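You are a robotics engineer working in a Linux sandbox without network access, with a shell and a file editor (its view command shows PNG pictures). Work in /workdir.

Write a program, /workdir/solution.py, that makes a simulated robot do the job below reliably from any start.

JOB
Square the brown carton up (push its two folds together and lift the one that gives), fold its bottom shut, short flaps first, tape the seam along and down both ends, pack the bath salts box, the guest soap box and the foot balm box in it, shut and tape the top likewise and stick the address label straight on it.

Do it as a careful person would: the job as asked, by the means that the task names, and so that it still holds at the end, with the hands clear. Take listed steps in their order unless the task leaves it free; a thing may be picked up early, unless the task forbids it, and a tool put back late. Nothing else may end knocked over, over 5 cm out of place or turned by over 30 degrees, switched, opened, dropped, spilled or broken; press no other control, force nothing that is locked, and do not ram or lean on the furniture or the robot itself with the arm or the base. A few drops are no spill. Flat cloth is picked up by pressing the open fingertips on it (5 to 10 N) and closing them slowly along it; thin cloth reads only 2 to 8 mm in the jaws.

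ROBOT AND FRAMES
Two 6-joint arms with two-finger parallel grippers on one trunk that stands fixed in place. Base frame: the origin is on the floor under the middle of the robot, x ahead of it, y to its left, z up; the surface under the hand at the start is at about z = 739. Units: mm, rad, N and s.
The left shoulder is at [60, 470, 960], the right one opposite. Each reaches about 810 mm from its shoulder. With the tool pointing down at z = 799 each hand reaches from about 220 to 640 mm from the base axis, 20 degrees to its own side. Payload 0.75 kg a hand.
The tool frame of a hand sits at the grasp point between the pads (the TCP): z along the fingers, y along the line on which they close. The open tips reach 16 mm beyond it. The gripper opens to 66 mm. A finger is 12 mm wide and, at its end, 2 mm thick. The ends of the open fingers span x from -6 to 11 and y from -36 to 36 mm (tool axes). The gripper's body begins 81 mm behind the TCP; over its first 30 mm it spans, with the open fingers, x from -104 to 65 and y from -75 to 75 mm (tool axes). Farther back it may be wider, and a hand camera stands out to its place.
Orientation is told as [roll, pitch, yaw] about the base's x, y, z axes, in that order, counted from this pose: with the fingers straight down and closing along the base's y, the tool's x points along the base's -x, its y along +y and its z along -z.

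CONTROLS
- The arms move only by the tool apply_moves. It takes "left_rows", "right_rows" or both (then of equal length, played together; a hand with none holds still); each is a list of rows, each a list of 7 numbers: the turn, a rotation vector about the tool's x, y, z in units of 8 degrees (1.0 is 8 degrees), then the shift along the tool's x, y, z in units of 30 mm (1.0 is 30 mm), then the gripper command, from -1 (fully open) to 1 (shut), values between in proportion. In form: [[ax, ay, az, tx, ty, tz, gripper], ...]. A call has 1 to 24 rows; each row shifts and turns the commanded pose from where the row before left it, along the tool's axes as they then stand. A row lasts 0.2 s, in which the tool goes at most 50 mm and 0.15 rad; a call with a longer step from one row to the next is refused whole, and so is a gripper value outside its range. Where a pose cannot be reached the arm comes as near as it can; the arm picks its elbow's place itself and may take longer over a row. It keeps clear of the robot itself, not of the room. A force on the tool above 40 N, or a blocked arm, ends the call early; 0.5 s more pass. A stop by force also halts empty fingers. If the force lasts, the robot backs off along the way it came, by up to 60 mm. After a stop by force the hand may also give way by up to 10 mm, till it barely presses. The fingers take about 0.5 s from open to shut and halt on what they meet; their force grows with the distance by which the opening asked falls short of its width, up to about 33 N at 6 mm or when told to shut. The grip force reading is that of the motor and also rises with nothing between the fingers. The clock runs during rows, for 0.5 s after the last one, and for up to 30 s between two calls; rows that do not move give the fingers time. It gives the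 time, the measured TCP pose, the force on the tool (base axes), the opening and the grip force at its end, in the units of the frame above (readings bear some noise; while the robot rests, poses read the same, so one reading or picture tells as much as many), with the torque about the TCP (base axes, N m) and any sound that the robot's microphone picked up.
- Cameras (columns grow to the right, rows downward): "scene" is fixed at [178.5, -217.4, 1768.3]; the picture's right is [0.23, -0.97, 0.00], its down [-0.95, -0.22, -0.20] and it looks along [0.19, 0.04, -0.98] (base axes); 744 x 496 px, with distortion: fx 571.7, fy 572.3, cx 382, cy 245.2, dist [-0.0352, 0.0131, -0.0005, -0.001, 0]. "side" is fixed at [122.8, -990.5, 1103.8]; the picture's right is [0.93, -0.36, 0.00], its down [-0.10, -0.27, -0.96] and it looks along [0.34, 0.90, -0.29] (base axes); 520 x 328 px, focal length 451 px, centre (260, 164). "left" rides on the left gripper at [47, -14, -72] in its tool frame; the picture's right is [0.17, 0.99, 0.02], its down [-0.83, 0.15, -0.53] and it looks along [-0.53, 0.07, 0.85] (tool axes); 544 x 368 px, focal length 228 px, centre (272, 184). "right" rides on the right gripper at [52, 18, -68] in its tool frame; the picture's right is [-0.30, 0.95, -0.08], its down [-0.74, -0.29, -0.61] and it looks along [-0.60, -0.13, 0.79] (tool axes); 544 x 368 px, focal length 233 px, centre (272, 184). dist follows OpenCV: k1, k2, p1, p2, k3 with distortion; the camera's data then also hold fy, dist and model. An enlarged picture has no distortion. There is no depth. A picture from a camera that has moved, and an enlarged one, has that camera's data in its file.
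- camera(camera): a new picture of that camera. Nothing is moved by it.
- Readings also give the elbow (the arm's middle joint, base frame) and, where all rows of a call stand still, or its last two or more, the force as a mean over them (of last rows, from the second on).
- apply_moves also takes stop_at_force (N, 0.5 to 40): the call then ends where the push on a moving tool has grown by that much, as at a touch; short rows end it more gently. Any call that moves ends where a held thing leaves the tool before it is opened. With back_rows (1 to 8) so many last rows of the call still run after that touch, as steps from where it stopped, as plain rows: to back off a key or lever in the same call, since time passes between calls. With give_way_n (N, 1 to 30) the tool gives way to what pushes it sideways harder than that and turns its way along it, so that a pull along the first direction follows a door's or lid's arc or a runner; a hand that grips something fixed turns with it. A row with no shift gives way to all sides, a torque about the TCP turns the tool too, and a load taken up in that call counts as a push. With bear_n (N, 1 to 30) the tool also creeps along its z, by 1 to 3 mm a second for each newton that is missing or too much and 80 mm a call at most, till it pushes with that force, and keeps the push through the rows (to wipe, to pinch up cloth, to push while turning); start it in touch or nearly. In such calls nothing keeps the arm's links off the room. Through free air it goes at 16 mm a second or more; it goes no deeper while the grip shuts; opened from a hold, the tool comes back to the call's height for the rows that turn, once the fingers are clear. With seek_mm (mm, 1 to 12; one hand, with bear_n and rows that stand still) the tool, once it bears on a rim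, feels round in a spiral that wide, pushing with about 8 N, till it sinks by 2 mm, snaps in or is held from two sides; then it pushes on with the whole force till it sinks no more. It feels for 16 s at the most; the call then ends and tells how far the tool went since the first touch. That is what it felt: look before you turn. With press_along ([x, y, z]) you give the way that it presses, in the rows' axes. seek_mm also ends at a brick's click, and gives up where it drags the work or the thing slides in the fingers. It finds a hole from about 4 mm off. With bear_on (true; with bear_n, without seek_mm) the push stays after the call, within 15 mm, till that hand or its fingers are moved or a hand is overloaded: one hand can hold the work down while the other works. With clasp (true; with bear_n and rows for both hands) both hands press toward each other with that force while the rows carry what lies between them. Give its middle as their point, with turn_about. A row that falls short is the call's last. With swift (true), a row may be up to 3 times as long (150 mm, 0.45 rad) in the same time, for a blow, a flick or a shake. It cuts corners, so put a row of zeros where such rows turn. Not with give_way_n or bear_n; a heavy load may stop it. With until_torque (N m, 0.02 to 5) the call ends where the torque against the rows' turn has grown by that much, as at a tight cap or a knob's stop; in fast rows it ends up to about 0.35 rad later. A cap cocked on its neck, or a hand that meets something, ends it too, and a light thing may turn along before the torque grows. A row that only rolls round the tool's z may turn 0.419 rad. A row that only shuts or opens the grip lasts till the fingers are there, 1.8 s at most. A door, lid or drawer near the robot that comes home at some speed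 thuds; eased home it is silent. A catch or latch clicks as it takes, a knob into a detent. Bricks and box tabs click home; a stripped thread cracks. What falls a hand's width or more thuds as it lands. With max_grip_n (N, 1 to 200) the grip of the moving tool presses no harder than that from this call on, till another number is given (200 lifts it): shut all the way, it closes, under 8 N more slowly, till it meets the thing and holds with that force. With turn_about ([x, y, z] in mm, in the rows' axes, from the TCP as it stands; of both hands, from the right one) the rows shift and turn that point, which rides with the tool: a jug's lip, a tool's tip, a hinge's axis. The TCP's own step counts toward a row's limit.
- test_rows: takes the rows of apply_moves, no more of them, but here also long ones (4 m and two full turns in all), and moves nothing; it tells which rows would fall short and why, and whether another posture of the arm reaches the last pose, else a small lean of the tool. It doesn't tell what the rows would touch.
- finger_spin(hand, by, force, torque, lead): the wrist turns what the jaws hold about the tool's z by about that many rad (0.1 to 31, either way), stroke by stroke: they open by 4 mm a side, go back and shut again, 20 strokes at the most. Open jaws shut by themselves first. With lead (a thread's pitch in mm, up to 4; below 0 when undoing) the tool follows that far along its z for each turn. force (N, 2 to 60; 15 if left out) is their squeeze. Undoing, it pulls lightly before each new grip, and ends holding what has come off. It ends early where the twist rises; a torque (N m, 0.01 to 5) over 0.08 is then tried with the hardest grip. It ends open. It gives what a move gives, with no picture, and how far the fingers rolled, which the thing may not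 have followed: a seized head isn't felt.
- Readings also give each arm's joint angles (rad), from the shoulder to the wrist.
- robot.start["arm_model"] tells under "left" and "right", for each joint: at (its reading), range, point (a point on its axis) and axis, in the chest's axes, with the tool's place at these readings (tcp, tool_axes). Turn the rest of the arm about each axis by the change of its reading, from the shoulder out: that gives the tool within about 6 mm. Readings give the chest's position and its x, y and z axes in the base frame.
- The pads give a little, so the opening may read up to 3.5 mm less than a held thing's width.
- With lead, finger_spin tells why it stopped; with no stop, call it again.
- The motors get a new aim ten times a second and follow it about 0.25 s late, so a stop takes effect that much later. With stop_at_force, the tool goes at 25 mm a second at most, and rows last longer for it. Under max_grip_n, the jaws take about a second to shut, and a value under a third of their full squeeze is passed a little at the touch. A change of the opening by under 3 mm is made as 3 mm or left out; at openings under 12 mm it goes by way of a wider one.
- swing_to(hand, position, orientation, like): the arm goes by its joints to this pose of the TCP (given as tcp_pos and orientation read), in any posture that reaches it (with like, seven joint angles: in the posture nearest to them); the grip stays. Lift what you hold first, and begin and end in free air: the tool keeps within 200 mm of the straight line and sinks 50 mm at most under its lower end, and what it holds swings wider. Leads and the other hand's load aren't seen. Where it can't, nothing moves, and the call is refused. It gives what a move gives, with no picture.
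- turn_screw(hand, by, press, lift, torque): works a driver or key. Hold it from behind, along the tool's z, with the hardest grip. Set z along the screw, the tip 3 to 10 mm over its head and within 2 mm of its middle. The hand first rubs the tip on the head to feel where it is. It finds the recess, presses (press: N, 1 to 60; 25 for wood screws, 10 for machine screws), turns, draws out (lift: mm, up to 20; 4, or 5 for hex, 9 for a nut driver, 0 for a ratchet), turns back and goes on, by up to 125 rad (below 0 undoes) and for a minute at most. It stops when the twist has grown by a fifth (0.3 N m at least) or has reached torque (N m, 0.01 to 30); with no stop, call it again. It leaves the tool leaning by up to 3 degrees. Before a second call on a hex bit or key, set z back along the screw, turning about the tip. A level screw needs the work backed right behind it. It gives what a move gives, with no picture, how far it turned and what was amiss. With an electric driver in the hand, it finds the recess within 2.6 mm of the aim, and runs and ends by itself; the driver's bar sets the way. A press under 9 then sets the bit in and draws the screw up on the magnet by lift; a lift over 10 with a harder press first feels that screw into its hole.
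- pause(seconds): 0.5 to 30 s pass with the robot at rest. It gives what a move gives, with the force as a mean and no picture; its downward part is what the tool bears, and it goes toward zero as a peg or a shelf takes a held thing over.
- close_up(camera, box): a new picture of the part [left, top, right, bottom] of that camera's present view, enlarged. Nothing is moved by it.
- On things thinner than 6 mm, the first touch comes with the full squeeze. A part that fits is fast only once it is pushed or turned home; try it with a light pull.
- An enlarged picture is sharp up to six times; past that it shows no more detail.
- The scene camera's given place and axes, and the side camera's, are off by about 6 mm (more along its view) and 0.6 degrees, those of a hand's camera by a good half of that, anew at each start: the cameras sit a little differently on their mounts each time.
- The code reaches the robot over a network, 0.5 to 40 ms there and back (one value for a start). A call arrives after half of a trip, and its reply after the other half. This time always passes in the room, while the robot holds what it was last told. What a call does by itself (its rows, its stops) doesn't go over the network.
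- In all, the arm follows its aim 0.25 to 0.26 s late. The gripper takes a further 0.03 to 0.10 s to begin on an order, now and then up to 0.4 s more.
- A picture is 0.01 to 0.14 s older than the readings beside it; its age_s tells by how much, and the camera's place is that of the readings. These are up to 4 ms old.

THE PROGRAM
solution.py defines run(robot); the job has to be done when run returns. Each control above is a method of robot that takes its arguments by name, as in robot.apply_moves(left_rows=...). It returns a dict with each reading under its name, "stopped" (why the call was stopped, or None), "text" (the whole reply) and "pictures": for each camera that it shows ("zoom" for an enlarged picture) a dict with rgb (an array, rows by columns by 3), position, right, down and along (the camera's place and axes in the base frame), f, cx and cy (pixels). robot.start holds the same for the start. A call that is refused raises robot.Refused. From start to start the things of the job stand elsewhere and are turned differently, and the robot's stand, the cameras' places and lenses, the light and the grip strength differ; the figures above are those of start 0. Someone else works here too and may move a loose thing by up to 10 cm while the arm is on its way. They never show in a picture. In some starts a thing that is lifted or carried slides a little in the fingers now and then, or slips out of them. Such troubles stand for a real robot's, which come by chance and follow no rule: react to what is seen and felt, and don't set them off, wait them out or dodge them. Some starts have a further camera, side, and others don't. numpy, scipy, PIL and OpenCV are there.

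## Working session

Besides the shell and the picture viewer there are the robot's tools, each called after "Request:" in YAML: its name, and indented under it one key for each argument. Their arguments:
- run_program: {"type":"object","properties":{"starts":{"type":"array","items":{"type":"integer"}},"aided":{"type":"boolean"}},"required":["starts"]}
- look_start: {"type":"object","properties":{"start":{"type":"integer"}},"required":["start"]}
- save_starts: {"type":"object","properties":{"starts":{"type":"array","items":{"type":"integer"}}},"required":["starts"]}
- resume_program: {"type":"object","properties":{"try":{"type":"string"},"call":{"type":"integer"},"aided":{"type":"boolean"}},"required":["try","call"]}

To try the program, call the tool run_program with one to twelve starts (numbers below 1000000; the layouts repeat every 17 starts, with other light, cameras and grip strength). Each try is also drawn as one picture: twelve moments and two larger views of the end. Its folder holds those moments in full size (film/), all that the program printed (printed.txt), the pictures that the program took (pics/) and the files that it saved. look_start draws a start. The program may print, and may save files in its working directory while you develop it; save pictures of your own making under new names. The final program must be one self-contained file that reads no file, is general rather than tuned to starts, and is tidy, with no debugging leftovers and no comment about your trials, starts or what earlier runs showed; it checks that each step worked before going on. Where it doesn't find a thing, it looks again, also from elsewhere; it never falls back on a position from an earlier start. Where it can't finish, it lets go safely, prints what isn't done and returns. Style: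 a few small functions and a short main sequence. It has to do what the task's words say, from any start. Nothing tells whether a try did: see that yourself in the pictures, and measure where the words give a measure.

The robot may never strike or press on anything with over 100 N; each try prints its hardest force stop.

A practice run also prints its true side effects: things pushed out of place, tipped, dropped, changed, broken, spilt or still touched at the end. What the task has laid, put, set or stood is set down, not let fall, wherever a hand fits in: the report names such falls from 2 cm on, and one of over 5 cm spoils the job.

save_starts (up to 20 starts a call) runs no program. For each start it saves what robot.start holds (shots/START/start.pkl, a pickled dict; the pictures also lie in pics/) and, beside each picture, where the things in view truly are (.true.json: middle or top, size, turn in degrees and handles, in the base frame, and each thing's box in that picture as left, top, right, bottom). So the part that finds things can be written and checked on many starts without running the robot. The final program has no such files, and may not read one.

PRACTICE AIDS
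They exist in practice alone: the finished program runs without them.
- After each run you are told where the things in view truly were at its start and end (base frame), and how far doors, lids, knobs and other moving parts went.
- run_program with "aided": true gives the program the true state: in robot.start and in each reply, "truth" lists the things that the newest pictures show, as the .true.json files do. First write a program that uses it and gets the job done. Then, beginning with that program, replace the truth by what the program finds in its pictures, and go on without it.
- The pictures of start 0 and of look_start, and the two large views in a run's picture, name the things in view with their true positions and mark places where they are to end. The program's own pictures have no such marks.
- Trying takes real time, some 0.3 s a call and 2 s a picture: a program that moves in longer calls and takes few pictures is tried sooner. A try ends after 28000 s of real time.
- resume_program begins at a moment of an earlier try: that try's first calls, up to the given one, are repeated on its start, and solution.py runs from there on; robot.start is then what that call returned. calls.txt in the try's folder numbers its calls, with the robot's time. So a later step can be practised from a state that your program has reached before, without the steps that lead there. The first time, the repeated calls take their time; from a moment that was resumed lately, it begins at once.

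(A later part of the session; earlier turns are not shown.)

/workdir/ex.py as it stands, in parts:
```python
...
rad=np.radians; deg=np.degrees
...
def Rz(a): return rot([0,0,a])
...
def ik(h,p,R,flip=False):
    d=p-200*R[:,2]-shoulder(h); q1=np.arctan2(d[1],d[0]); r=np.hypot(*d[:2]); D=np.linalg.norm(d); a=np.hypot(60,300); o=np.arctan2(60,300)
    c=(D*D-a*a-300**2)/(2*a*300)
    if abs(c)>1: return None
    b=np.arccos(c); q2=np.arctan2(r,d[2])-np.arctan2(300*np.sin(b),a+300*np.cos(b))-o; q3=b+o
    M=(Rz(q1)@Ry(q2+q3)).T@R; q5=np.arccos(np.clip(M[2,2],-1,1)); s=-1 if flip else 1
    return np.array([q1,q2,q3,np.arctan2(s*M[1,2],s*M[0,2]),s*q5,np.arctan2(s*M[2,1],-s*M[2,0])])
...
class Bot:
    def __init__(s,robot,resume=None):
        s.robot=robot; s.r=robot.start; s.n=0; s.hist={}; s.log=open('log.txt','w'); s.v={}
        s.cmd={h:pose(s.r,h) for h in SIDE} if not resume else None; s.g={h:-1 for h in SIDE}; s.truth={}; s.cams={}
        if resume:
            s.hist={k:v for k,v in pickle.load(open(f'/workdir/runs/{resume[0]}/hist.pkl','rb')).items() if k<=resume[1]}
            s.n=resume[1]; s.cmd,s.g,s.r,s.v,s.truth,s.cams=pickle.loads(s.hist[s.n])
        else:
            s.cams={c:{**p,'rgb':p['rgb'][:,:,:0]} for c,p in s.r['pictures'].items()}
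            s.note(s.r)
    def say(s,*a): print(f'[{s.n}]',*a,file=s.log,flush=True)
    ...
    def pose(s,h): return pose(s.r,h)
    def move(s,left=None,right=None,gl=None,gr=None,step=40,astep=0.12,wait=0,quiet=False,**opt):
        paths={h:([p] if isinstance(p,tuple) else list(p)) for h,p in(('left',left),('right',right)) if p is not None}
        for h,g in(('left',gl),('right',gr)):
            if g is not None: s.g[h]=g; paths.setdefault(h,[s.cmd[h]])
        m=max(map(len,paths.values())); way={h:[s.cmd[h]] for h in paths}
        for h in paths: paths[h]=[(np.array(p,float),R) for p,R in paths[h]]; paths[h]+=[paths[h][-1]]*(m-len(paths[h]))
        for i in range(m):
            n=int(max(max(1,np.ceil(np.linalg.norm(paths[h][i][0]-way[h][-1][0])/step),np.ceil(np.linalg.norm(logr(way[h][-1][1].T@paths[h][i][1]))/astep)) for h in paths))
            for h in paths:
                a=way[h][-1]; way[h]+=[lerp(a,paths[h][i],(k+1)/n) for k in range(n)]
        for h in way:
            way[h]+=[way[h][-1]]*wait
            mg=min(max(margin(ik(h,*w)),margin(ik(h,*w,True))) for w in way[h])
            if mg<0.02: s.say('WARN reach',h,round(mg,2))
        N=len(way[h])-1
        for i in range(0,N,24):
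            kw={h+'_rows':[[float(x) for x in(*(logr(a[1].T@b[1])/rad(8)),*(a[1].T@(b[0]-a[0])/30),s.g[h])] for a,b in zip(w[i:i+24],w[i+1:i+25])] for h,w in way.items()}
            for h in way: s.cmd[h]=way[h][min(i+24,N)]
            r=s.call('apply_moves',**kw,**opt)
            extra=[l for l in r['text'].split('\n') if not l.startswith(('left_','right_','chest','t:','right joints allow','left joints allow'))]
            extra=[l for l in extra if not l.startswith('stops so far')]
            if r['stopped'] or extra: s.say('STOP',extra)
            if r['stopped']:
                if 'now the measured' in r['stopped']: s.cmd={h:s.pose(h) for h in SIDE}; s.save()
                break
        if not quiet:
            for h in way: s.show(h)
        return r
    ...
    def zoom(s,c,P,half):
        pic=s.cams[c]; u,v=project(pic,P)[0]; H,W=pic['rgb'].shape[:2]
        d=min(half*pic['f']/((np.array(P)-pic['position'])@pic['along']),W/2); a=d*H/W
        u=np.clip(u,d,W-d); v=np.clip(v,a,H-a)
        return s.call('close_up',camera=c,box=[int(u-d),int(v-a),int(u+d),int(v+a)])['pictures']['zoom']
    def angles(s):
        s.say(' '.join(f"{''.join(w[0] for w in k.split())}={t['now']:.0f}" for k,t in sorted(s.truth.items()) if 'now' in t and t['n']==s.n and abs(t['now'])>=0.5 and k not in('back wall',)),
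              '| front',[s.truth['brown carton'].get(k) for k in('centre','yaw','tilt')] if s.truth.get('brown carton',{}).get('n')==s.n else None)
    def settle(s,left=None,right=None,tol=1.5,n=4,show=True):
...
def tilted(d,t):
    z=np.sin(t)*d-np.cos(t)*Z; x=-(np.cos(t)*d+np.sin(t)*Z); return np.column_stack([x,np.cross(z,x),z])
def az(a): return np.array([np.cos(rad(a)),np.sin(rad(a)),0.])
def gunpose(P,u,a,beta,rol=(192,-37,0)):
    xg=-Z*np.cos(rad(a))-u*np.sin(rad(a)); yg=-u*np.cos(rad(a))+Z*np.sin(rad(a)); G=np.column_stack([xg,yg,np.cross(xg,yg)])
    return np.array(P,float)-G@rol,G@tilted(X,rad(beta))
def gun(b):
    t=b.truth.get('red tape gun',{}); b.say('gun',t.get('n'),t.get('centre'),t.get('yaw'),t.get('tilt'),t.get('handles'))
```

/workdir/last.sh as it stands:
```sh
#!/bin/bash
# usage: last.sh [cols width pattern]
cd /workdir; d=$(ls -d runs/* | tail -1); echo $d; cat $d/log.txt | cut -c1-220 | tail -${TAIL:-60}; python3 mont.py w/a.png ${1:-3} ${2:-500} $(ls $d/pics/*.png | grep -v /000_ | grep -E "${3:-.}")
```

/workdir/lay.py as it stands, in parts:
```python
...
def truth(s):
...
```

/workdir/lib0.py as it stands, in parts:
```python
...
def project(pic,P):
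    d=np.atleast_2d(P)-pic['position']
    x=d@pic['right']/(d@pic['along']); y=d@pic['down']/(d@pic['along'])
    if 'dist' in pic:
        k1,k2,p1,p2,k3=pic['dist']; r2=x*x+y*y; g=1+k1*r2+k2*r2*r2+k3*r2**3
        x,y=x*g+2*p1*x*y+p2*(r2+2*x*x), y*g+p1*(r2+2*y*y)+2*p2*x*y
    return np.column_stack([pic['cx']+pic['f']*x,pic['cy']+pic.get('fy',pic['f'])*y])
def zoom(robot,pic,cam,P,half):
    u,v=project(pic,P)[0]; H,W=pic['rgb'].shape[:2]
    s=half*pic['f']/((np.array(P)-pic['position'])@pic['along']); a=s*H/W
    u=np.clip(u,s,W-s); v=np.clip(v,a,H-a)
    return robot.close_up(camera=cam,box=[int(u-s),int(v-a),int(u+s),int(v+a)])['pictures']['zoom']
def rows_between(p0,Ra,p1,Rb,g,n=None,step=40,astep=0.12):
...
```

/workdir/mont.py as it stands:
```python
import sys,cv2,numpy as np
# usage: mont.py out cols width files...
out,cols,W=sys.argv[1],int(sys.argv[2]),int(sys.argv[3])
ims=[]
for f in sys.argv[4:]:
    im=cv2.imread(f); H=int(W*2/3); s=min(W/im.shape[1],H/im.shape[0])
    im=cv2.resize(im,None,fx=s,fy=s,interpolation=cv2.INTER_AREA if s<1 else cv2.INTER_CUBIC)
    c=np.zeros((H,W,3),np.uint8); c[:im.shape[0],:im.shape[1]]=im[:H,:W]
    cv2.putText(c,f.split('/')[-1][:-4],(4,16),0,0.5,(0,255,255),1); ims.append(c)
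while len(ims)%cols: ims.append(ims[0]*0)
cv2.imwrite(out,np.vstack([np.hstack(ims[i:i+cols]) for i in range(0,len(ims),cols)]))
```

View /workdir/w/a.png

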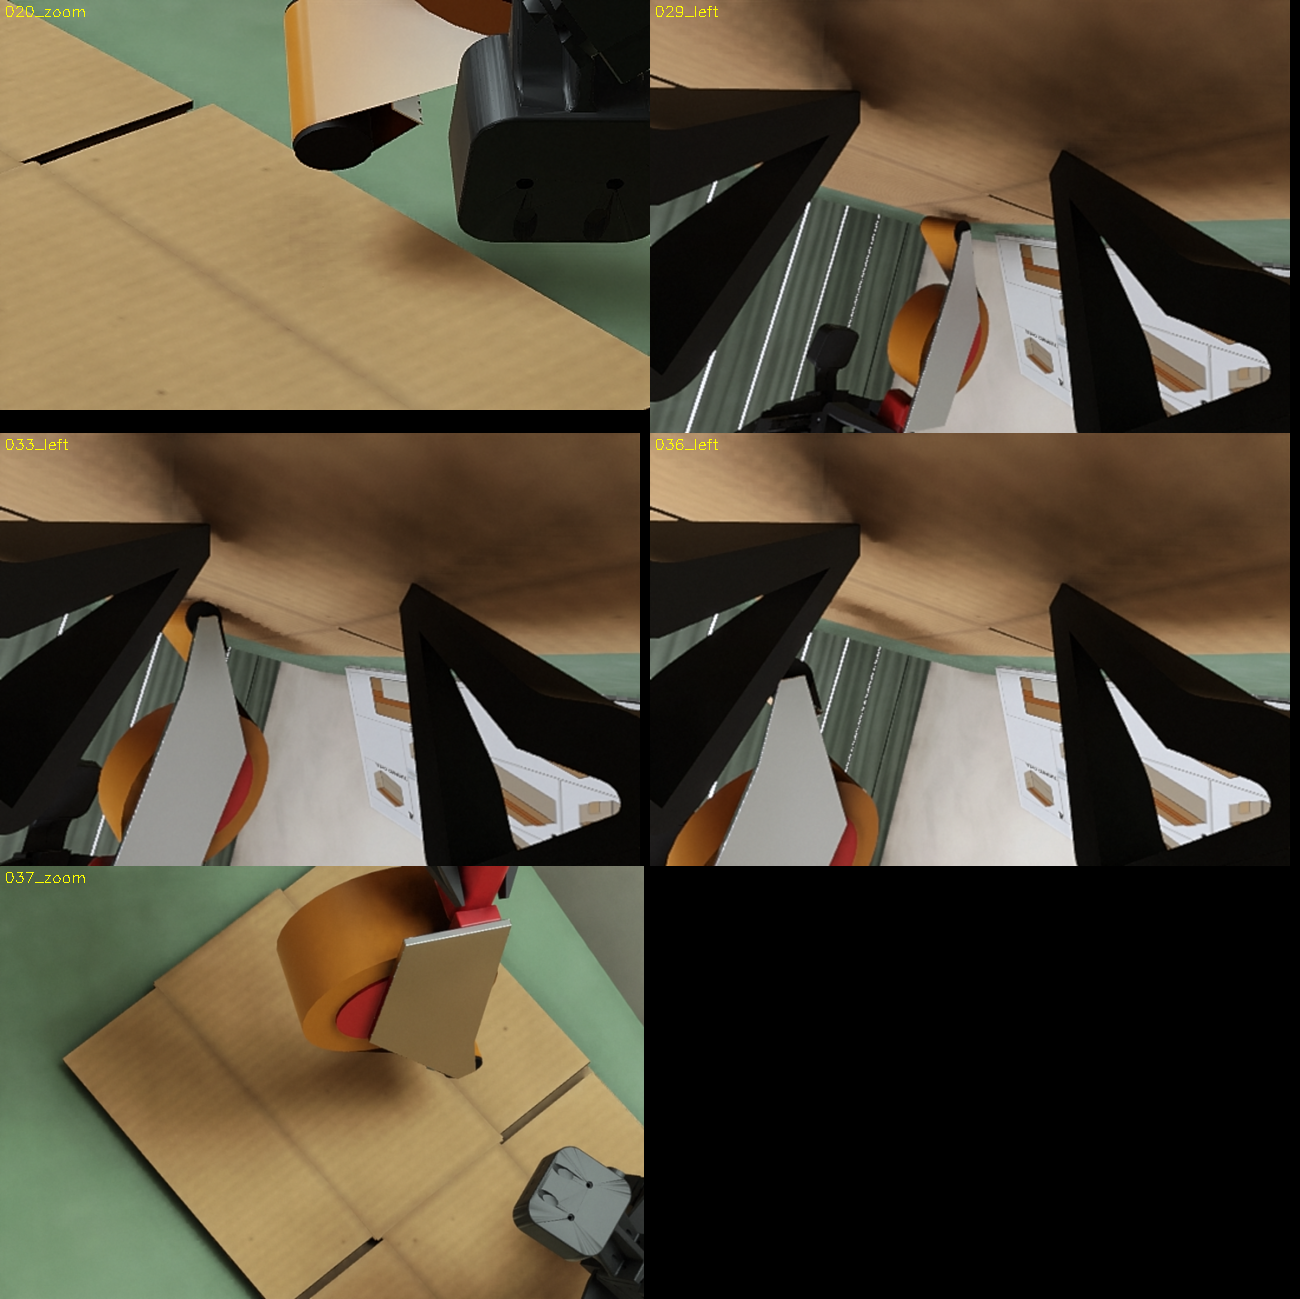

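```bash
cd /workdir; cat > solution.py <<'E'
import sys
sys.path.insert(0,'/workdir')
from ex import *
def run(robot):
    b=Bot(robot,('016_start1',21))
    u=az(165); P=np.array([510,-270,746+12.]); be=27
    off=b.cmd['right'][0]-gunpose(P+Z*30,u,10,be)[0]
    def go(s,z,a): b.move(None,gunpose(P+off+Z*z+u*s,u,a,be),step=8,astep=0.05); gun(b)
    go(0,-36,10)
    for s in(30,70,120): go(s,-36,10)
    b.zoom('scene',P+u*60,200); b.zoom('side',P+u*60,150)
    go(150,10,10)
    b.zoom('side',P+u*90,150)
    go(150,10,-20)
    b.zoom('side',P+u*90,150)
    go(160,20,-45)
    b.zoom('side',P+u*90,150)
    go(160,90,-25)
    b.zoom('side',P+u*90,150)
E
sed -i 's#grep -v /000_ | grep -E "${3:-.}")#grep -v /000_ | grep -E "${3:-.}" | tail -${N:-12})#' last.sh; head -3 runs/016_start1/calls.txt | cut -c1-150; tail -2 runs/016_start1/calls.txt | cut -c1-150
```

```text
1 2.8 s apply_moves
2 3.7 s apply_moves
3 4.4 s apply_moves
29 39.1 s camera
30 39.1 s close_up
```

Request:
resume_program:
  try: "016_start1"
  call: 21
  aided: true

```text
start 1: the program ran to its end; ended at 48 s after 14 calls; force stops 0; side effects: gift carton left is still touched; gift gun is still touched; picture: runs/017_start1/film.png
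truly, at the start (base frame, mm): brown carton middle [407.0, -114.0, 734.0], turned -80.0 degrees; bath salts box middle [464.0, 259.0, 751.0], turned -79.0 degrees; brown carton inside top [363.0, -122.0, 811.0], turned -80.0 degrees; guest soap box middle [323.0, 57.0, 746.0], turned 39.0 degrees; foot balm box middle [342.0, 286.0, 749.0], turned -147.0 degrees; address label middle [554.0, 130.0, 807.0], turned -88.0 degrees; brown carton left bottom flap middle [318.0, -94.0, 740.0], turned to 0.0 degrees (shut 90.0, open 0.0); brown carton front bottom flap middle [320.0, -129.0, 734.0], turned to 0.0 degrees (shut 90.0, open 0.0); brown carton left wall middle [401.0, -79.0, 740.0], turned to 2.0 degrees (shut 90.0, open 0.0); brown carton back bottom flap middle [345.0, -277.0, 743.0], turned to 0.0 degrees (shut 90.0, open 0.0); brown carton back wall middle [433.0, -262.0, 743.0], turned to 178.0 degrees (shut 90.0, open 0.0); brown carton left top flap middle [485.0, -65.0, 740.0], turned to 0.0 degrees (shut 90.0, open 0.0); brown carton right bottom flap middle [355.0, -311.0, 737.0], turned to -0.0 degrees (shut 90.0, open 0.0); brown carton front top flap middle [495.0, -99.0, 734.0], turned to 0.0 degrees (shut 90.0, open 0.0); brown carton right wall middle [439.0, -297.0, 737.0], turned to 2.0 degrees (shut 90.0, open 0.0); brown carton back top flap middle [520.0, -247.0, 743.0], turned to 0.0 degrees (shut 90.0, open 0.0)
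truly, at the end (base frame, mm): brown carton middle [413.0, -125.0, 734.0], turned -80.0 degrees; bath salts box middle [464.0, 259.0, 751.0], turned -79.0 degrees; brown carton inside top [369.0, -133.0, 811.0], turned -80.0 degrees; guest soap box middle [323.0, 57.0, 746.0], turned 39.0 degrees; foot balm box middle [342.0, 286.0, 749.0], turned -147.0 degrees; address label middle [554.0, 130.0, 807.0], turned -88.0 degrees; brown carton left wall middle [407.0, -90.0, 740.0], turned to 2.0 degrees (shut 90.0, open 0.0); red tape gun middle [465.0, -261.0, 960.0], turned 172.0 degrees; brown carton left bottom flap middle [324.0, -105.0, 740.0], turned to 0.0 degrees (shut 90.0, open 0.0); brown carton front bottom flap middle [326.0, -140.0, 734.0], turned to 0.0 degrees (shut 90.0, open 0.0); brown carton left top flap middle [491.0, -75.0, 740.0], turned to 0.0 degrees (shut 90.0, open 0.0); brown carton front top flap middle [501.0, -109.0, 734.0], turned to 0.0 degrees (shut 90.0, open 0.0); brown carton back wall middle [440.0, -272.0, 743.0], turned to 178.0 degrees (shut 90.0, open 0.0); brown carton back bottom flap middle [352.0, -288.0, 743.0], turned to -0.0 degrees (shut 90.0, open 0.0); brown carton back top flap middle [527.0, -257.0, 743.0], turned to 0.5 degrees (shut 90.0, open 0.0); brown carton right wall middle [446.0, -307.0, 737.0], turned to 2.0 degrees (shut 90.0, open 0.0)
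truly, parts that move: brown carton left bottom flap turns from 90 (shut) to 0 (open) degrees: 0 at the start, 0 to 0 on the way, 0 at the end; brown carton front bottom flap turns from 90 (shut) to 0 (open) degrees: 0 at the start, 0 to 0 on the way, 0 at the end; brown carton left wall turns from 90 (shut) to 0 (open) degrees: 2 at the start, 2 to 2 on the way, 2 at the end; brown carton back bottom flap turns from 90 (shut) to 0 (open) degrees: 0 at the start, 0 to 0 on the way, -0 at the end; brown carton back wall turns from 90 (shut) to 0 (open) degrees: 178 at the start, 178 to 178 on the way, 178 at the end; brown carton left top flap turns from 90 (shut) to 0 (open) degrees: 0 at the start, 0 to 0 on the way, 0 at the end; brown carton right bottom flap turns from 90 (shut) to 0 (open) degrees: -0 at the start, -0 to -0 on the way, -0 at the end; brown carton front top flap turns from 90 (shut) to 0 (open) degrees: 0 at the start, 0 to 0 on the way, 0 at the end
```

```bash
cd /workdir; N=6 ./last.sh 3 520
```

```text
runs/017_start1
[22] r p [ 518.8 -265.   953.1] e [ 1.7  3.7 15.4] [ 1.7 -0.7 -0.4] F [-3.6, 0.7, 13.1] M [-0.27, 0.11, -0.12] w 21.7 33.2
[22] gun 22 [544.0, -271.0, 906.0] -12.0 90 [[508.0, -263.0, 993.0]]
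[23] r p [ 495.9 -262.3  952.3] e [ 7.8 -1.4 14.6] [ 1.1 -2.7  0.2] F [5.2, -0.4, 8.9] M [0.0, -0.38, 0.16] w 21.7 32.7
[23] gun 23 [523.0, -269.0, 906.0] -14.0 90 [[483.0, -259.0, 992.0]]
[24] r p [ 456.  -252.3  952. ] e [ 6.5 -1.7 14.3] [ 1.2 -2.7  0. ] F [5.6, -0.4, 9.1] M [0.04, -0.36, 0.15] w 21.7 32.9
[24] gun 24 [483.0, -258.0, 907.0] -13.0 90 [[443.0, -249.0, 992.0]]
[25] r p [ 409.5 -238.1  951.4] e [ 8.3 -0.5 13.7] [ 1.  -2.5  0.1] F [4.6, -0.4, 8.8] M [-0.04, -0.32, 0.15] w 21.7 33.3
[25] gun 25 [437.0, -245.0, 907.0] -13.0 90 [[397.0, -235.0, 992.0]]
[28] r p [ 372.3 -231.6  978.2] e [ 0.1 -1.7 -5.5] [ 0.2  1.4 -0.2] F [5.7, 1.8, -6.9] M [0.19, 0.2, 0.06] w 21.7 33.4
[28] gun 28 [396.0, -239.0, 931.0] -22.0 88 [[362.0, -228.0, 1019.0]]
[30] r p [ 460.4 -254.3  953.9] e [-5.8  0.8 -2.1] [-0.2  0.3  0.2] F [-4.8, 0.2, -3.4] M [0.01, -0.08, -0.14] w 21.7 33.2
[30] gun 30 [458.0, -257.0, 898.0] 173.0 89 [[470.0, -257.0, 993.0]]
[32] r p [ 511.6 -267.9  904.5] e [-4.3  0.5 -3.3] [-0.  -0.4  0.3] F [-7.1, 1.1, -2.2] M [-0.04, -0.2, -0.18] w 21.7 32.7
[32] gun 32 [487.0, -265.0, 853.0] 169.0 90 [[536.0, -275.0, 934.0]]
[34] r p [ 472.4 -259.8 1015.7] e [  2.1  -3.6 -10.9] [0.1 1.5 0.3] F [7.9, -0.3, -5.3] M [0.15, -0.01, 0.06] w 21.7 32.8
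[34] gun 34 [465.0, -261.0, 960.0] 172.0 89 [[486.0, -264.0, 1052.0]]
```

View /workdir/w/a.png

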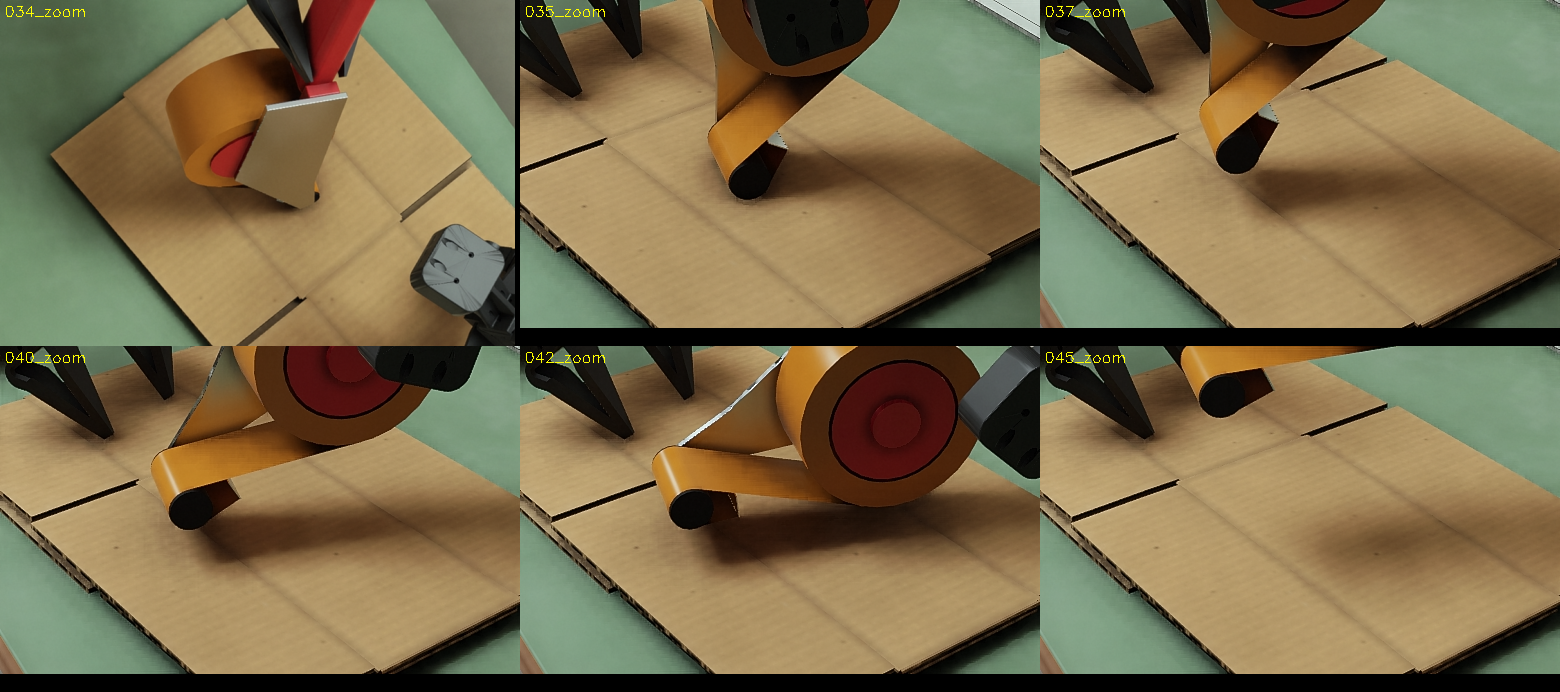

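```bash
cd /workdir
cat >> ex.py <<'E'
def tip(P,R): return np.array(P,float)-16*R[:,2],R
def tippos(b,h): p,R=b.pose(h); return p+16*R[:,2]
def flat_frame(b):
    t=b.truth['brown carton'] if 'brown carton' in b.truth else None
    i=b.truth['inside']; ex=az(i['yaw']); ey=np.cross(Z,ex)
    o=np.array(t['centre']) if t else np.array(i['top'])+45*ey-77*Z
    return o-2*Z,ex,ey
E
cat > solution.py <<'E'
import sys
sys.path.insert(0,'/workdir')
from ex import *
def run(robot):
    b=Bot(robot)
    o,ex,ey=flat_frame(b); b.v.update(o=o,ex=ex,ey=ey)
    RL=tilted(ex,rad(42))@Rz(rad(90)); RR=tilted(-ex,rad(-8))
    b.say(deg(ik('left',*tip(o-125*ex,RL))),deg(ik('left',*tip(o-125*ex,RL@Rz(np.pi)))))
    b.move(None,tip(o+280*ex+150*Z,RR),quiet=True)
    b.move(tip(o-128*ex-20*ey+150*Z,RL),gl=1,quiet=True)
    L=tip(o-128*ex-20*ey+15*Z,RL); Rr=tip(o+282*ex+15*Z,RR)
    b.move(L,Rr,quiet=True); b.settle(L,Rr)
    c=b.cmd; b.move((c['left'][0]-24*Z,c['left'][1]),(c['right'][0]-22*Z,c['right'][1]),step=6)
    b.say('tips',tippos(b,'left')-o,tippos(b,'right')-o)
    def go(s,z,t=-8):
        b.move(None,tip(o+s*ex+z*Z,tilted(-ex,rad(t))),step=8,quiet=True); d=tippos(b,'right')-o; l=tippos(b,'left')-o
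        b.say(s,z,'->',round(d@ex,1),round(d[2],1),'L',round(l@ex,1),round(l[2],1),'F',round(np.dot(b.r['right_force'],ex),1),b.r['right_force'][2]); b.angles()
    go(280,8); go(262,6); go(245,6); go(235,18); go(225,30); go(215,42); go(205,60); go(195,85)
    b.zoom('side',o+75*ex+60*Z,280)
E
```

```text
(no output)
```

Request:
run_program:
  starts: [16]
  aided: true

```text
start 16: the program ran to its end; ended at 27 s after 18 calls; force stops 0; side effects: none; picture: runs/018_start16/film.png
truly, at the start (base frame, mm): brown carton middle [389.0, -88.0, 742.0], turned -74.0 degrees; bath salts box middle [418.0, 127.0, 759.0], turned 110.0 degrees; brown carton inside top [346.0, -100.0, 818.0], turned -74.0 degrees; guest soap box middle [495.0, 306.0, 754.0], turned 29.0 degrees; foot balm box middle [359.0, 322.0, 757.0], turned 111.0 degrees; address label middle [586.0, 53.0, 815.0], turned -78.0 degrees; brown carton left bottom flap middle [298.0, -77.0, 748.0], turned to 0.0 degrees (shut 90.0, open 0.0); brown carton left wall middle [380.0, -54.0, 748.0], turned to 2.0 degrees (shut 90.0, open 0.0); brown carton front bottom flap middle [304.0, -112.0, 742.0], turned to 0.0 degrees (shut 90.0, open 0.0); brown carton left top flap middle [462.0, -31.0, 748.0], turned to 0.0 degrees (shut 90.0, open 0.0); brown carton front top flap middle [475.0, -64.0, 742.0], turned to 0.0 degrees (shut 90.0, open 0.0); brown carton back bottom flap middle [344.0, -256.0, 751.0], turned to 0.0 degrees (shut 90.0, open 0.0); brown carton back wall middle [429.0, -232.0, 751.0], turned to 178.0 degrees (shut 90.0, open 0.0); brown carton right bottom flap middle [357.0, -289.0, 744.0], turned to -0.0 degrees (shut 90.0, open 0.0); brown carton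 back top flap middle [515.0, -208.0, 751.0], turned to 0.0 degrees (shut 90.0, open 0.0); brown carton right wall middle [439.0, -266.0, 744.0], turned to 2.0 degrees (shut 90.0, open 0.0)
truly, at the end (base frame, mm): brown carton middle [389.0, -88.0, 742.0], turned -74.0 degrees; bath salts box middle [418.0, 127.0, 759.0], turned 110.0 degrees; brown carton inside top [346.0, -100.0, 818.0], turned -74.0 degrees; guest soap box middle [495.0, 306.0, 754.0], turned 29.0 degrees; foot balm box middle [359.0, 322.0, 757.0], turned 111.0 degrees; address label middle [586.0, 53.0, 815.0], turned -78.0 degrees; brown carton left wall middle [380.0, -54.0, 748.0], turned to 2.0 degrees (shut 90.0, open 0.0); brown carton left bottom flap middle [298.0, -77.0, 748.0], turned to 0.0 degrees (shut 90.0, open 0.0); brown carton left top flap middle [462.0, -31.0, 748.0], turned to 0.0 degrees (shut 90.0, open 0.0); brown carton front bottom flap middle [304.0, -112.0, 742.0], turned to 0.0 degrees (shut 90.0, open 0.0); brown carton front top flap middle [475.0, -64.0, 742.0], turned to 0.0 degrees (shut 90.0, open 0.0); brown carton back wall middle [429.0, -232.0, 751.0], turned to 178.0 degrees (shut 90.0, open 0.0); brown carton right wall middle [439.0, -266.0, 744.0], turned to 2.0 degrees (shut 90.0, open 0.0); brown carton back top flap middle [515.0, -208.0, 751.0], turned to 0.0 degrees (shut 90.0, open 0.0); brown carton back bottom flap middle [344.0, -256.0, 751.0], turned to 0.0 degrees (shut 90.0, open 0.0); brown carton right top flap middle [521.0, -243.0, 744.0], turned to -0.0 degrees (shut 90.0, open 0.0)
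truly, parts that move: brown carton left bottom flap turns from 90 (shut) to 0 (open) degrees: 0 at the start, 0 to 0 on the way, 0 at the end; brown carton left wall turns from 90 (shut) to 0 (open) degrees: 2 at the start, 2 to 2 on the way, 2 at the end; brown carton front bottom flap turns from 90 (shut) to 0 (open) degrees: 0 at the start, 0 to 0 on the way, 0 at the end; brown carton left top flap turns from 90 (shut) to 0 (open) degrees: 0 at the start, 0 to 0 on the way, 0 at the end; brown carton front top flap turns from 90 (shut) to 0 (open) degrees: 0 at the start, 0 to 0 on the way, 0 at the end; brown carton back bottom flap turns from 90 (shut) to 0 (open) degrees: 0 at the start, 0 to 0 on the way, 0 at the end; brown carton back wall turns from 90 (shut) to 0 (open) degrees: 178 at the start, 178 to 178 on the way, 178 at the end; brown carton right bottom flap turns from 90 (shut) to 0 (open) degrees: -0 at the start, -0 to -0 on the way, -0 at the end
```

```bash
cd /workdir; N=1 ./last.sh 1 700
```

```text
runs/018_start16
[0] [ -49.6   38.9  109.4 -114.8   17.8 -135.5] [ -49.6   38.9  109.4 -114.8   17.8   44.5]
[4] STOP ['left hand out of reach, approached as far as the arm can: row 2 (row 2: joint 6 at its end (1 is at the shoulder); short by 13.0 mm and 0.017 rad)']
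[5] STOP ['left hand out of reach, approached as far as the arm can: row 1 (row 1: joint 6 at its end (1 is at the shoulder); short by 22.0 mm and 0.017 rad)']
[6] STOP ['left hand out of reach, approached as far as the arm can: row 1 (row 1: joint 6 at its end (1 is at the shoulder); short by 33.0 mm and 0.017 rad)']
[6] WARN reach left -0.12
[7] STOP ['left hand out of reach, approached as far as the arm can: row 1 (row 1: joint 6 at its end (1 is at the shoulder); short by 31.0 mm and 0.035 rad)']
[7] WARN reach left -0.37
[8] STOP ['left hand out of reach, approached as far as the arm can: row 1 (row 1: joint 6 at its end (1 is at the shoulder); short by 32.0 mm and 0.035 rad)']
[8] l settled 3 [ 0.6 -1.2 64.9]
[8] r settled 3 [-0.5  1.2  5.5]
[8] WARN reach left -0.45
[9] STOP ['left hand out of reach, approached as far as the arm can: row 2 (row 2: joint 6 at its end (1 is at the shoulder); short by 7.0 mm and 0.0 rad)']
[9] l p [330.7  37.7 826. ] e [  1.   -4.6 383.4] [5.  9.8 9.3] F [-1.8, 2.3, 3.6] M [-0.06, 0.27, 0.0] w 0.0 26.0
[9] r p [ 465.9 -355.7  765.3] e [  2.8  11.8 169. ] [ 2.2 -0.4  0.2] F [-0.2, -0.8, 3.0] M [-0.03, 0.12, -0.06] w 65.9 0.0
[9] tips [-55.5 115.9  73.6] [  77.5 -269.8    9.5]
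[10] 280 8 -> 274.8 164.0 L -126.7 73.6 F 0.7 -3.9
[10] lw=2 rw=2 | front [[389.0, -88.0, 742.0], -74.0, 0]
[11] 262 6 -> 258.3 165.2 L -126.7 73.6 F -0.0 -2.5
[11] lw=2 rw=2 | front [[389.0, -88.0, 742.0], -74.0, 0]
[12] 245 6 -> 241.9 167.6 L -126.7 73.6 F 0.3 -2.0
[12] lw=2 rw=2 | front [[389.0, -88.0, 742.0], -74.0, 0]
[13] 235 18 -> 232.1 176.9 L -126.7 73.6 F -0.3 -2.7
[13] lw=2 rw=2 | front [[389.0, -88.0, 742.0], -74.0, 0]
[14] 225 30 -> 223.6 186.5 L -126.7 73.6 F 0.8 -4.4
[14] lw=2 rw=2 | front [[389.0, -88.0, 742.0], -74.0, 0]
[15] 215 42 -> 213.8 199.5 L -126.7 73.6 F -0.0 -3.1
[15] lw=2 rw=2 | front [[389.0, -88.0, 742.0], -74.0, 0]
[16] 205 60 -> 203.4 218.0 L -126.7 73.6 F 0.5 -2.7
[16] lw=2 rw=2 | front [[389.0, -88.0, 742.0], -74.0, 0]
[17] 195 85 -> 195.6 243.0 L -126.7 73.6 F -0.6 -3.6
[17] lw=2 rw=2 | front [[389.0, -88.0, 742.0], -74.0, 0]
```

View /workdir/w/a.png

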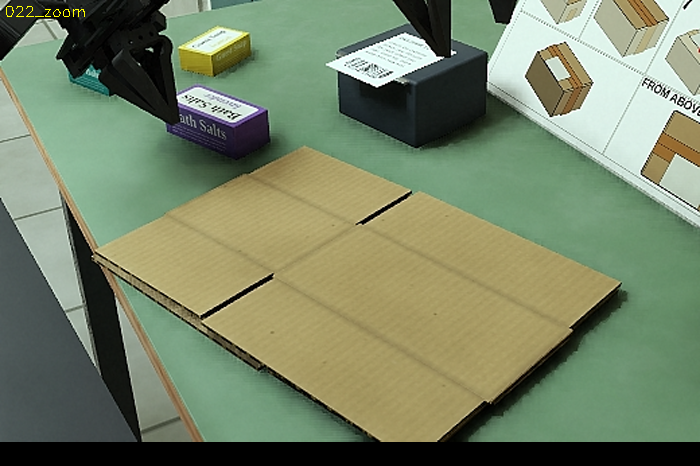

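```bash
cd /workdir; mkdir -p src; cat > src/a_geom.py <<'E'
import re

import cv2
import numpy as np
from scipy import ndimage, optimize
from scipy.spatial.transform import Rotation

X, Y, Z = np.eye(3)
HANDS = ("left", "right")


class Failed(Exception):
    """A step of the job could not be done."""


# ---------------------------------------------------------------- geometry (mm, degrees)

def turn(axis, degrees):
    return Rotation.from_rotvec(np.radians(degrees) * np.asarray(axis, float)).as_matrix()


def rotvec(R):
    return np.degrees(Rotation.from_matrix(R).as_rotvec())


def norm(v):
    return float(np.linalg.norm(v))


def unit(v):
    return np.asarray(v, float) / norm(v)


def sin(degrees):
    return np.sin(np.radians(degrees))


def cos(degrees):
    return np.cos(np.radians(degrees))


def heading(degrees):
    return np.array([cos(degrees), sin(degrees), 0.0])


def bearing(v):
    return float(np.degrees(np.arctan2(v[1], v[0])))


def wrap(degrees, period=360):
    return (degrees + period / 2) % period - period / 2


def leaning(toward, tilt, roll=0):
    """Tool axes with the fingers tilted from straight down toward a level direction."""
    z = sin(tilt) * toward - cos(tilt) * Z
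    x = -cos(tilt) * toward - sin(tilt) * Z
    return np.column_stack([x, np.cross(z, x), z]) @ turn(Z, roll)


def tips_at(point, R):
    """The tool pose that puts the fingertips on a point."""
    return np.asarray(point, float) - TIP * R[:, 2], R


def shifted(pose, by):
    return pose[0] + by, pose[1]


def between(a, b, t):
    return a[0] + t * (b[0] - a[0]), a[1] @ turn(rotvec(a[1].T @ b[1]), t)


# ---------------------------------------------------------------- the arms' kinematics

TIP = 16
SHOULDER = {"left": np.array([60.0, 470, 960]), "right": np.array([60.0, -470, 960])}
LIMITS = np.array([[-175, 175], [-104, 70], [2, 178], [-175, 175], [-105, 126], [-175, 175]])


def about_y(a):
    return np.array([[cos(a), 0, sin(a)], [0, 1, 0], [-sin(a), 0, cos(a)]])


def about_z(a):
    return np.array([[cos(a), -sin(a), 0], [sin(a), cos(a), 0], [0, 0, 1]])


def outward(hand, point):
    """The level direction from a shoulder to a point."""
    return heading(bearing(point - SHOULDER[hand]))


def forward(hand, q):
    upper = about_z(q[0]) @ about_y(q[1])
    lower = upper @ about_y(q[2])
    R = lower @ about_z(q[3]) @ about_y(q[4]) @ about_z(q[5])
    return SHOULDER[hand] + upper @ [60, 0, 300] + 300 * lower[:, 2] + 200 * R[:, 2], R


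def postures(hand, pose):
    """Both sets of joint angles that give a tool pose; none where it is too far."""
    d = pose[0] - 200 * pose[1][:, 2] - SHOULDER[hand]
    upper, crook = np.hypot(60, 300), bearing([300, 60])
    if norm(d) > 598:
        return []
    bend = np.degrees(np.arccos(max(-1, (d @ d - upper ** 2 - 300 ** 2) / (600 * upper))))
    lift = bearing([d[2], norm(d[:2])]) - bearing([upper + 300 * cos(bend), 300 * sin(bend)]) - crook
    M = (about_z(bearing(d)) @ about_y(lift + bend + crook)).T @ pose[1]
    nod = np.degrees(np.arccos(np.clip(M[2, 2], -1, 1)))
    return [np.array([bearing(d), lift, bend + crook, bearing(s * M[:2, 2]), s * nod,
                      bearing([-s * M[2, 0], s * M[2, 1]])]) for s in (1, -1)]


def leeway(q):
    return float(np.min(np.minimum(q - LIMITS[:, 0], LIMITS[:, 1] - q)))


def follow(hand, q, path):
    """The joint angles at the end of a path begun at q, and the least leeway on it."""
    least, a = leeway(q), forward(hand, q)
    for b in path:
        n = int(max(norm(b[0] - a[0]) / 20, norm(rotvec(a[1].T @ b[1])) / 6)) + 1
        for k in range(1, n + 1):
            options = postures(hand, between(a, b, k / n))
            if not options:
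                return q, -180
            q = min((q + wrap(o - q) for o in options), key=lambda o: norm(o - q))
            least = min(least, leeway(q))
        a = b
    return q, least


def best_posture(hand, path):
    """The posture in which to begin a path, and the leeway that it keeps."""
    rated = [(q, follow(hand, q, path[1:])[1]) for q in postures(hand, path[0])]
    return max(rated, key=lambda r: min(r[1], 25) - abs(r[0][3]) / 30, default=(None, -180))


def place_with_wrist(hand, q, point):
    """Joint angles that bring the tool to a point with the wrist joints as in q."""
    q = q.copy()
    for _ in range(8):
        p = forward(hand, q)[0]
        if norm(point - p) < 0.1:
            break
        J = np.column_stack([forward(hand, q + e)[0] - p for e in 0.1 * np.eye(6)[:3]]) * 10
        q[:3] += np.clip(np.linalg.solve(J.T @ J + 0.01 * np.eye(3), J.T @ (point - p)), -10, 10)
        q[2] = np.clip(q[2], 30, 170)
    return q

E
cat > src/b_arms.py <<'E'

class Arms:
    """Moves the two hands and keeps the books on what they were last told."""

    def __init__(self, robot):
        self.robot, self.now = robot, robot.start
        self.grip = {h: -1.0 for h in HANDS}
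        self.aim = {h: self.pose(h) for h in HANDS}

    def call(self, control, **arguments):
        reply = getattr(self.robot, control)(**arguments)
        if "left_tcp_pos" in reply:
            self.now = reply
        return reply

    def pose(self, hand):
        R = Rotation.from_euler("xyz", self.now[hand + "_orientation"]).as_matrix()
        return np.array(self.now[hand + "_tcp_pos"]), R @ np.diag([-1.0, 1, -1])

    def tips(self, hand):
        p, R = self.pose(hand)
        return p + TIP * R[:, 2]

    def width(self, hand):
        return self.now[hand + "_grip_width"]

    def joints(self, hand):
        q = np.degrees(self.now[hand + "_joint angles"])[[0, 1, 3, 4, 5, 6]]
        return q * ([-1, 1, 1, -1, 1, -1] if hand == "left" else 1)

    def play(self, ways, **options):
        """Send lists of poses, one row each. Tells whether all of them were run."""
        count = max(map(len, ways.values()))
        ways = {h: [self.aim[h]] + w + w[-1:] * (count - len(w)) for h, w in ways.items()}
        for i in range(0, count, 24):
            rows = {h + "_rows": [np.r_[rotvec(a[1].T @ b[1]) / 8, a[1].T @ (b[0] - a[0]) / 30, self.grip[h]].tolist()
                                  for a, b in zip(w[i:i + 24], w[i + 1:])] for h, w in ways.items()}
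            reply = self.call("apply_moves", **rows, **options)
            short = re.search(r"(left|right) hand out of reach.*?row (\d+)", reply["text"])
            last = i + int(short[2]) if short else min(i + 24, count)
            self.aim.update({h: w[last] for h, w in ways.items()})
            if reply["stopped"] or short:
                self.aim.update({h: self.pose(h) for h in (HANDS if reply["stopped"] else [short[1]])})
                return False
        return True

    def move(self, left=None, right=None, speed=150, rest=0, **options):
        """Take one hand or both in straight lines through a pose or a list of poses."""
        paths = as_paths(left, right)
        ways = {h: [self.aim[h]] for h in paths}
        for i in range(max(map(len, paths.values()))):
            legs = {h: (ways[h][-1], p[min(i, len(p) - 1)]) for h, p in paths.items()}
            n = int(max(max(5 * norm(b[0] - a[0]) / speed, norm(rotvec(a[1].T @ b[1])) / min(8, speed / 15))
                        for a, b in legs.values())) + 1
            for h, (a, b) in legs.items():
                ways[h] += [between(a, b, k / n) for k in range(1, n + 1)]
        return self.play({h: w[1:] + w[-1:] * rest for h, w in ways.items()}, **options)

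    def shift(self, left=None, right=None, **options):
        return self.move(**{h: shifted(self.aim[h], by) for h, by in zip(HANDS, (left, right))
                            if by is not None}, **options)

    def settle(self, left=None, right=None, within=2.0):
        """Aim past what the soft joints leave undone till the hands read as wanted."""
        goals = {h: p[0] for h, p in as_paths(left, right).items()}
        for _ in range(4):
            fixes = {h: (self.aim[h][0] + np.clip(p - self.pose(h)[0], -20, 20), R @ self.pose(h)[1].T @ self.aim[h][1])
                     for h, (p, R) in goals.items() if norm(p - self.pose(h)[0]) > within}
            if not fixes or not self.move(**fixes):
                break

    def jaws(self, rest=3, force=200, **widths):
        self.grip.update({h: 1 - w / 33 for h, w in widths.items()})
        return self.play({h: [self.aim[h]] * (1 + rest) for h in widths}, max_grip_n=force)

    def swing(self, hand, goal, height):
        """Poses that lead up, across and down to a posture, turning the wrist while high."""
        q, way = self.joints(hand), []
        ends = [forward(hand, q)[0], forward(hand, goal)[0]]
        high = [SHOULDER[hand] + outward(hand, p) * np.clip(norm((p - SHOULDER[hand])[:2]), 330, 470)
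                + Z * (max(height, p[2]) - SHOULDER[hand][2]) for p in ends]
        for point, wrist in (high[0], q[3:]), (high[1], goal[3:]), (ends[1], goal[3:]):
            p, w = forward(hand, q)[0], q[3:].copy()
            n = int(max(norm(point - p) / 10, np.abs(wrist - w).sum() / 3)) + 1
            for t in np.arange(1, n + 1) / n:
                q = place_with_wrist(hand, np.r_[q[:3], w + t * (wrist - w)], p + t * (point - p))
                way.append(q)
        return thinned(hand, self.aim[hand], way + [goal])

    def reach(self, left=None, right=None, height=1080, **widths):
        """Go through free air to where paths begin, in postures that suit the whole paths."""
        self.grip.update({h[:-6]: 1 - w / 33 for h, w in widths.items()})
        ways = {}
        for hand, path in as_paths(left, right).items():
            q, room = best_posture(hand, path)
            if room < 0:
                raise Failed(f"the {hand} hand cannot reach {path[0][0].round()}")
            ways[hand] = self.swing(hand, q, height)
        if not self.play(ways):
            raise Failed("an arm was stopped on its way")


def as_paths(left, right):
    return {h: [p] if isinstance(p, tuple) else list(p) for h, p in zip(HANDS, (left, right)) if p is not None}


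def thinned(hand, begin, way):
    """As few poses of a fine joint path as a row's limits allow."""
    poses, kept = [begin], way[0]
    for q, ahead in zip(way, way[1:]):
        p, R = forward(hand, ahead)
        if norm(p - poses[-1][0]) > 47 or norm(rotvec(poses[-1][1].T @ R)) > 8.2 or np.abs(ahead - kept).max() > 14:
            poses.append(forward(hand, q))
            kept = q
    return poses[1:] + [forward(hand, way[-1])]

E
cat > dev.py <<'E'
"""development harness: loads src/*.py into this namespace, logs, saves state for resume"""
import glob, pickle, time, traceback, os
for f in sorted(glob.glob('/workdir/src/*.py')): exec(compile(open(f).read(),f,'exec'))
np.set_printoptions(precision=1,suppress=True,linewidth=200)
from lib0 import project as proj0
class Dev(Arms):
    def __init__(s,robot,resume=None):
        s.n=0; s.hist={}; s.log=open('log.txt','w'); s.v={}; s.truth={}; s.t0=time.time()
        if resume:
            s.robot=robot
            s.hist={k:v for k,v in pickle.load(open(f'/workdir/runs/{resume[0]}/hist.pkl','rb')).items() if k<=resume[1]}
            s.n=resume[1]; s.__dict__.update(pickle.loads(s.hist[s.n]))
        else:
            Arms.__init__(s,robot); s.cams={c:{**p,'rgb':p['rgb'][:,:,:0]} for c,p in s.now['pictures'].items()}; s.note(s.now)
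    def say(s,*a): print(f'[{s.n}]',*[round(x,1) if isinstance(x,float) else x for x in a],file=s.log,flush=True)
    def note(s,r):
        for t in r.get('truth',[]): s.truth[t['name'].replace('brown carton ','')]={**t,'n':s.n}
    def save(s,disk=False):
        d={k:v for k,v in s.__dict__.items() if k not in('robot','hist','log','t0')}; d['now']={k:v for k,v in s.now.items() if k not in('pictures','truth','text')}
        s.hist[s.n]=pickle.dumps(d)
        if disk: pickle.dump(s.hist,open('hist.pkl','wb'))
    def call(s,name,**kw):
        s.save(); s.n+=1
        r=Arms.call(s,name,**kw); s.note(r)
        if name=='apply_moves':
            extra=[l for l in r['text'].split('\n') if not l.startswith(('left_','right_','chest','t:','right joints allow','left joints allow','stops so far'))]
            if r['stopped'] or extra: s.say('STOP',extra)
        return r
    def show(s,*hs):
        for h in hs or HANDS:
            p,R=s.pose(h); c=s.aim[h]
            s.say(h[0],'tips',s.tips(h),'e',p-c[0],'F',s.now[h+'_force'],'w',s.width(h))
    def zoom(s,c,P,half):
        pic=s.cams[c]; u,v=proj0(pic,P)[0]; H,W=pic['rgb'].shape[:2]
        d=min(half*pic['f']/((np.array(P)-pic['position'])@pic['along']),W/2); a=d*H/W
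        u=np.clip(u,d,W-d); v=np.clip(v,a,H-a)
        r=s.call('close_up',camera=c,box=[int(u-d),int(v-a),int(u+d),int(v+a)])['pictures']['zoom']
        cv2.imwrite(f'z{s.n:04d}.jpg',r['rgb'][...,::-1]); return r
    def snap(s,c):
        r=s.call('camera',camera=c)['pictures'][c]; cv2.imwrite(f'z{s.n:04d}.jpg',r['rgb'][...,::-1]); return r
    def angles(s,*pre):
        f=s.truth.get('brown carton',{})
        s.say(*pre,' '.join(f"{''.join(w[0] for w in k.split())}={t['now']:.0f}" for k,t in sorted(s.truth.items()) if 'now' in t and t['n']==s.n and abs(t['now'])>=1.5),
              '|',[f.get(k) for k in('centre','yaw','tilt')] if f.get('n')==s.n else None)
def harness(body,resume=None):
    def run(robot):
        b=Dev(robot,resume)
        try: body(b)
        except Exception: b.say(traceback.format_exc()[-900:])
        b.save(True); b.say('END t',b.now['t'],'real',time.time()-b.t0)
    return run
E
cat > last.sh <<'E'
#!/bin/bash
# usage: last.sh [cols width]   (TAIL=lines N=pictures)
cd /workdir; d=$(ls -d runs/* | tail -1); echo $d; cat $d/log.txt | cut -c1-220 | tail -${TAIL:-60}; f=$(ls $d/z*.jpg 2>/dev/null | tail -${N:-12}); [ -n "$f" ] && python3 mont.py w/a.png ${1:-3} ${2:-450} $f
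E
cat > solution.py <<'E'
import sys
sys.path.insert(0,'/workdir')
from dev import *
def body(b):
    t=b.truth['brown carton']; ex=heading(t['yaw']); ey=np.cross(Z,ex); o=np.array(t['centre'])-2*Z
    b.v.update(o=o,ex=ex,ey=ey)
    P=o-128*ex-20*ey
    RL=leaning(outward('left',P),42,-90); RR=leaning(-ex,-8)
    L=tips_at(P+15*Z,RL); Rr=tips_at(o+282*ex+15*Z,RR)
    b.reach([shifted(L,70*Z),L],[shifted(Rr,70*Z),Rr],height=950,left_width=0)
    for name,R in ('down',leaning(X,0)),('horiz',leaning(Y,62,180)):
      for x in 20,100,160,220,280:
        a=b.aim['right']; w=[a,(a[0]+200*Z,a[1])]+[(np.array([x,-100,1080.-14*k]),R) for k in range(23)]
        r=b.call('test_rows',right_rows=[np.r_[rotvec(a[1].T@c[1])/8,a[1].T@(c[0]-a[0])/30,-1].tolist() for a,c in zip(w,w[1:])])
        b.say(name,x,r['text'][:170].replace('\n',' '))
    b.move(L,Rr); b.settle(L,Rr)
    b.shift(-24*Z,-22*Z,speed=30)
    b.say('tips',b.tips('left')-o,b.tips('right')-o)
    def go(s,z,t=-8):
        b.move(None,tips_at(o+s*ex+z*Z,leaning(-ex,t)),speed=40); d=b.tips('right')-o; l=b.tips('left')-o
        b.angles(s,z,'->',d@ex,d[2],'L',l@ex,l[2],'F',np.dot(b.now['right_force'],ex),b.now['right_force'][2])
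    go(280,8); go(262,6); go(240,6); go(228,18); go(218,30); go(210,42); go(200,60); go(190,85)
    b.zoom('side',o+75*ex+60*Z,280)
run=harness(body)
E
```

```text
(no output)
```

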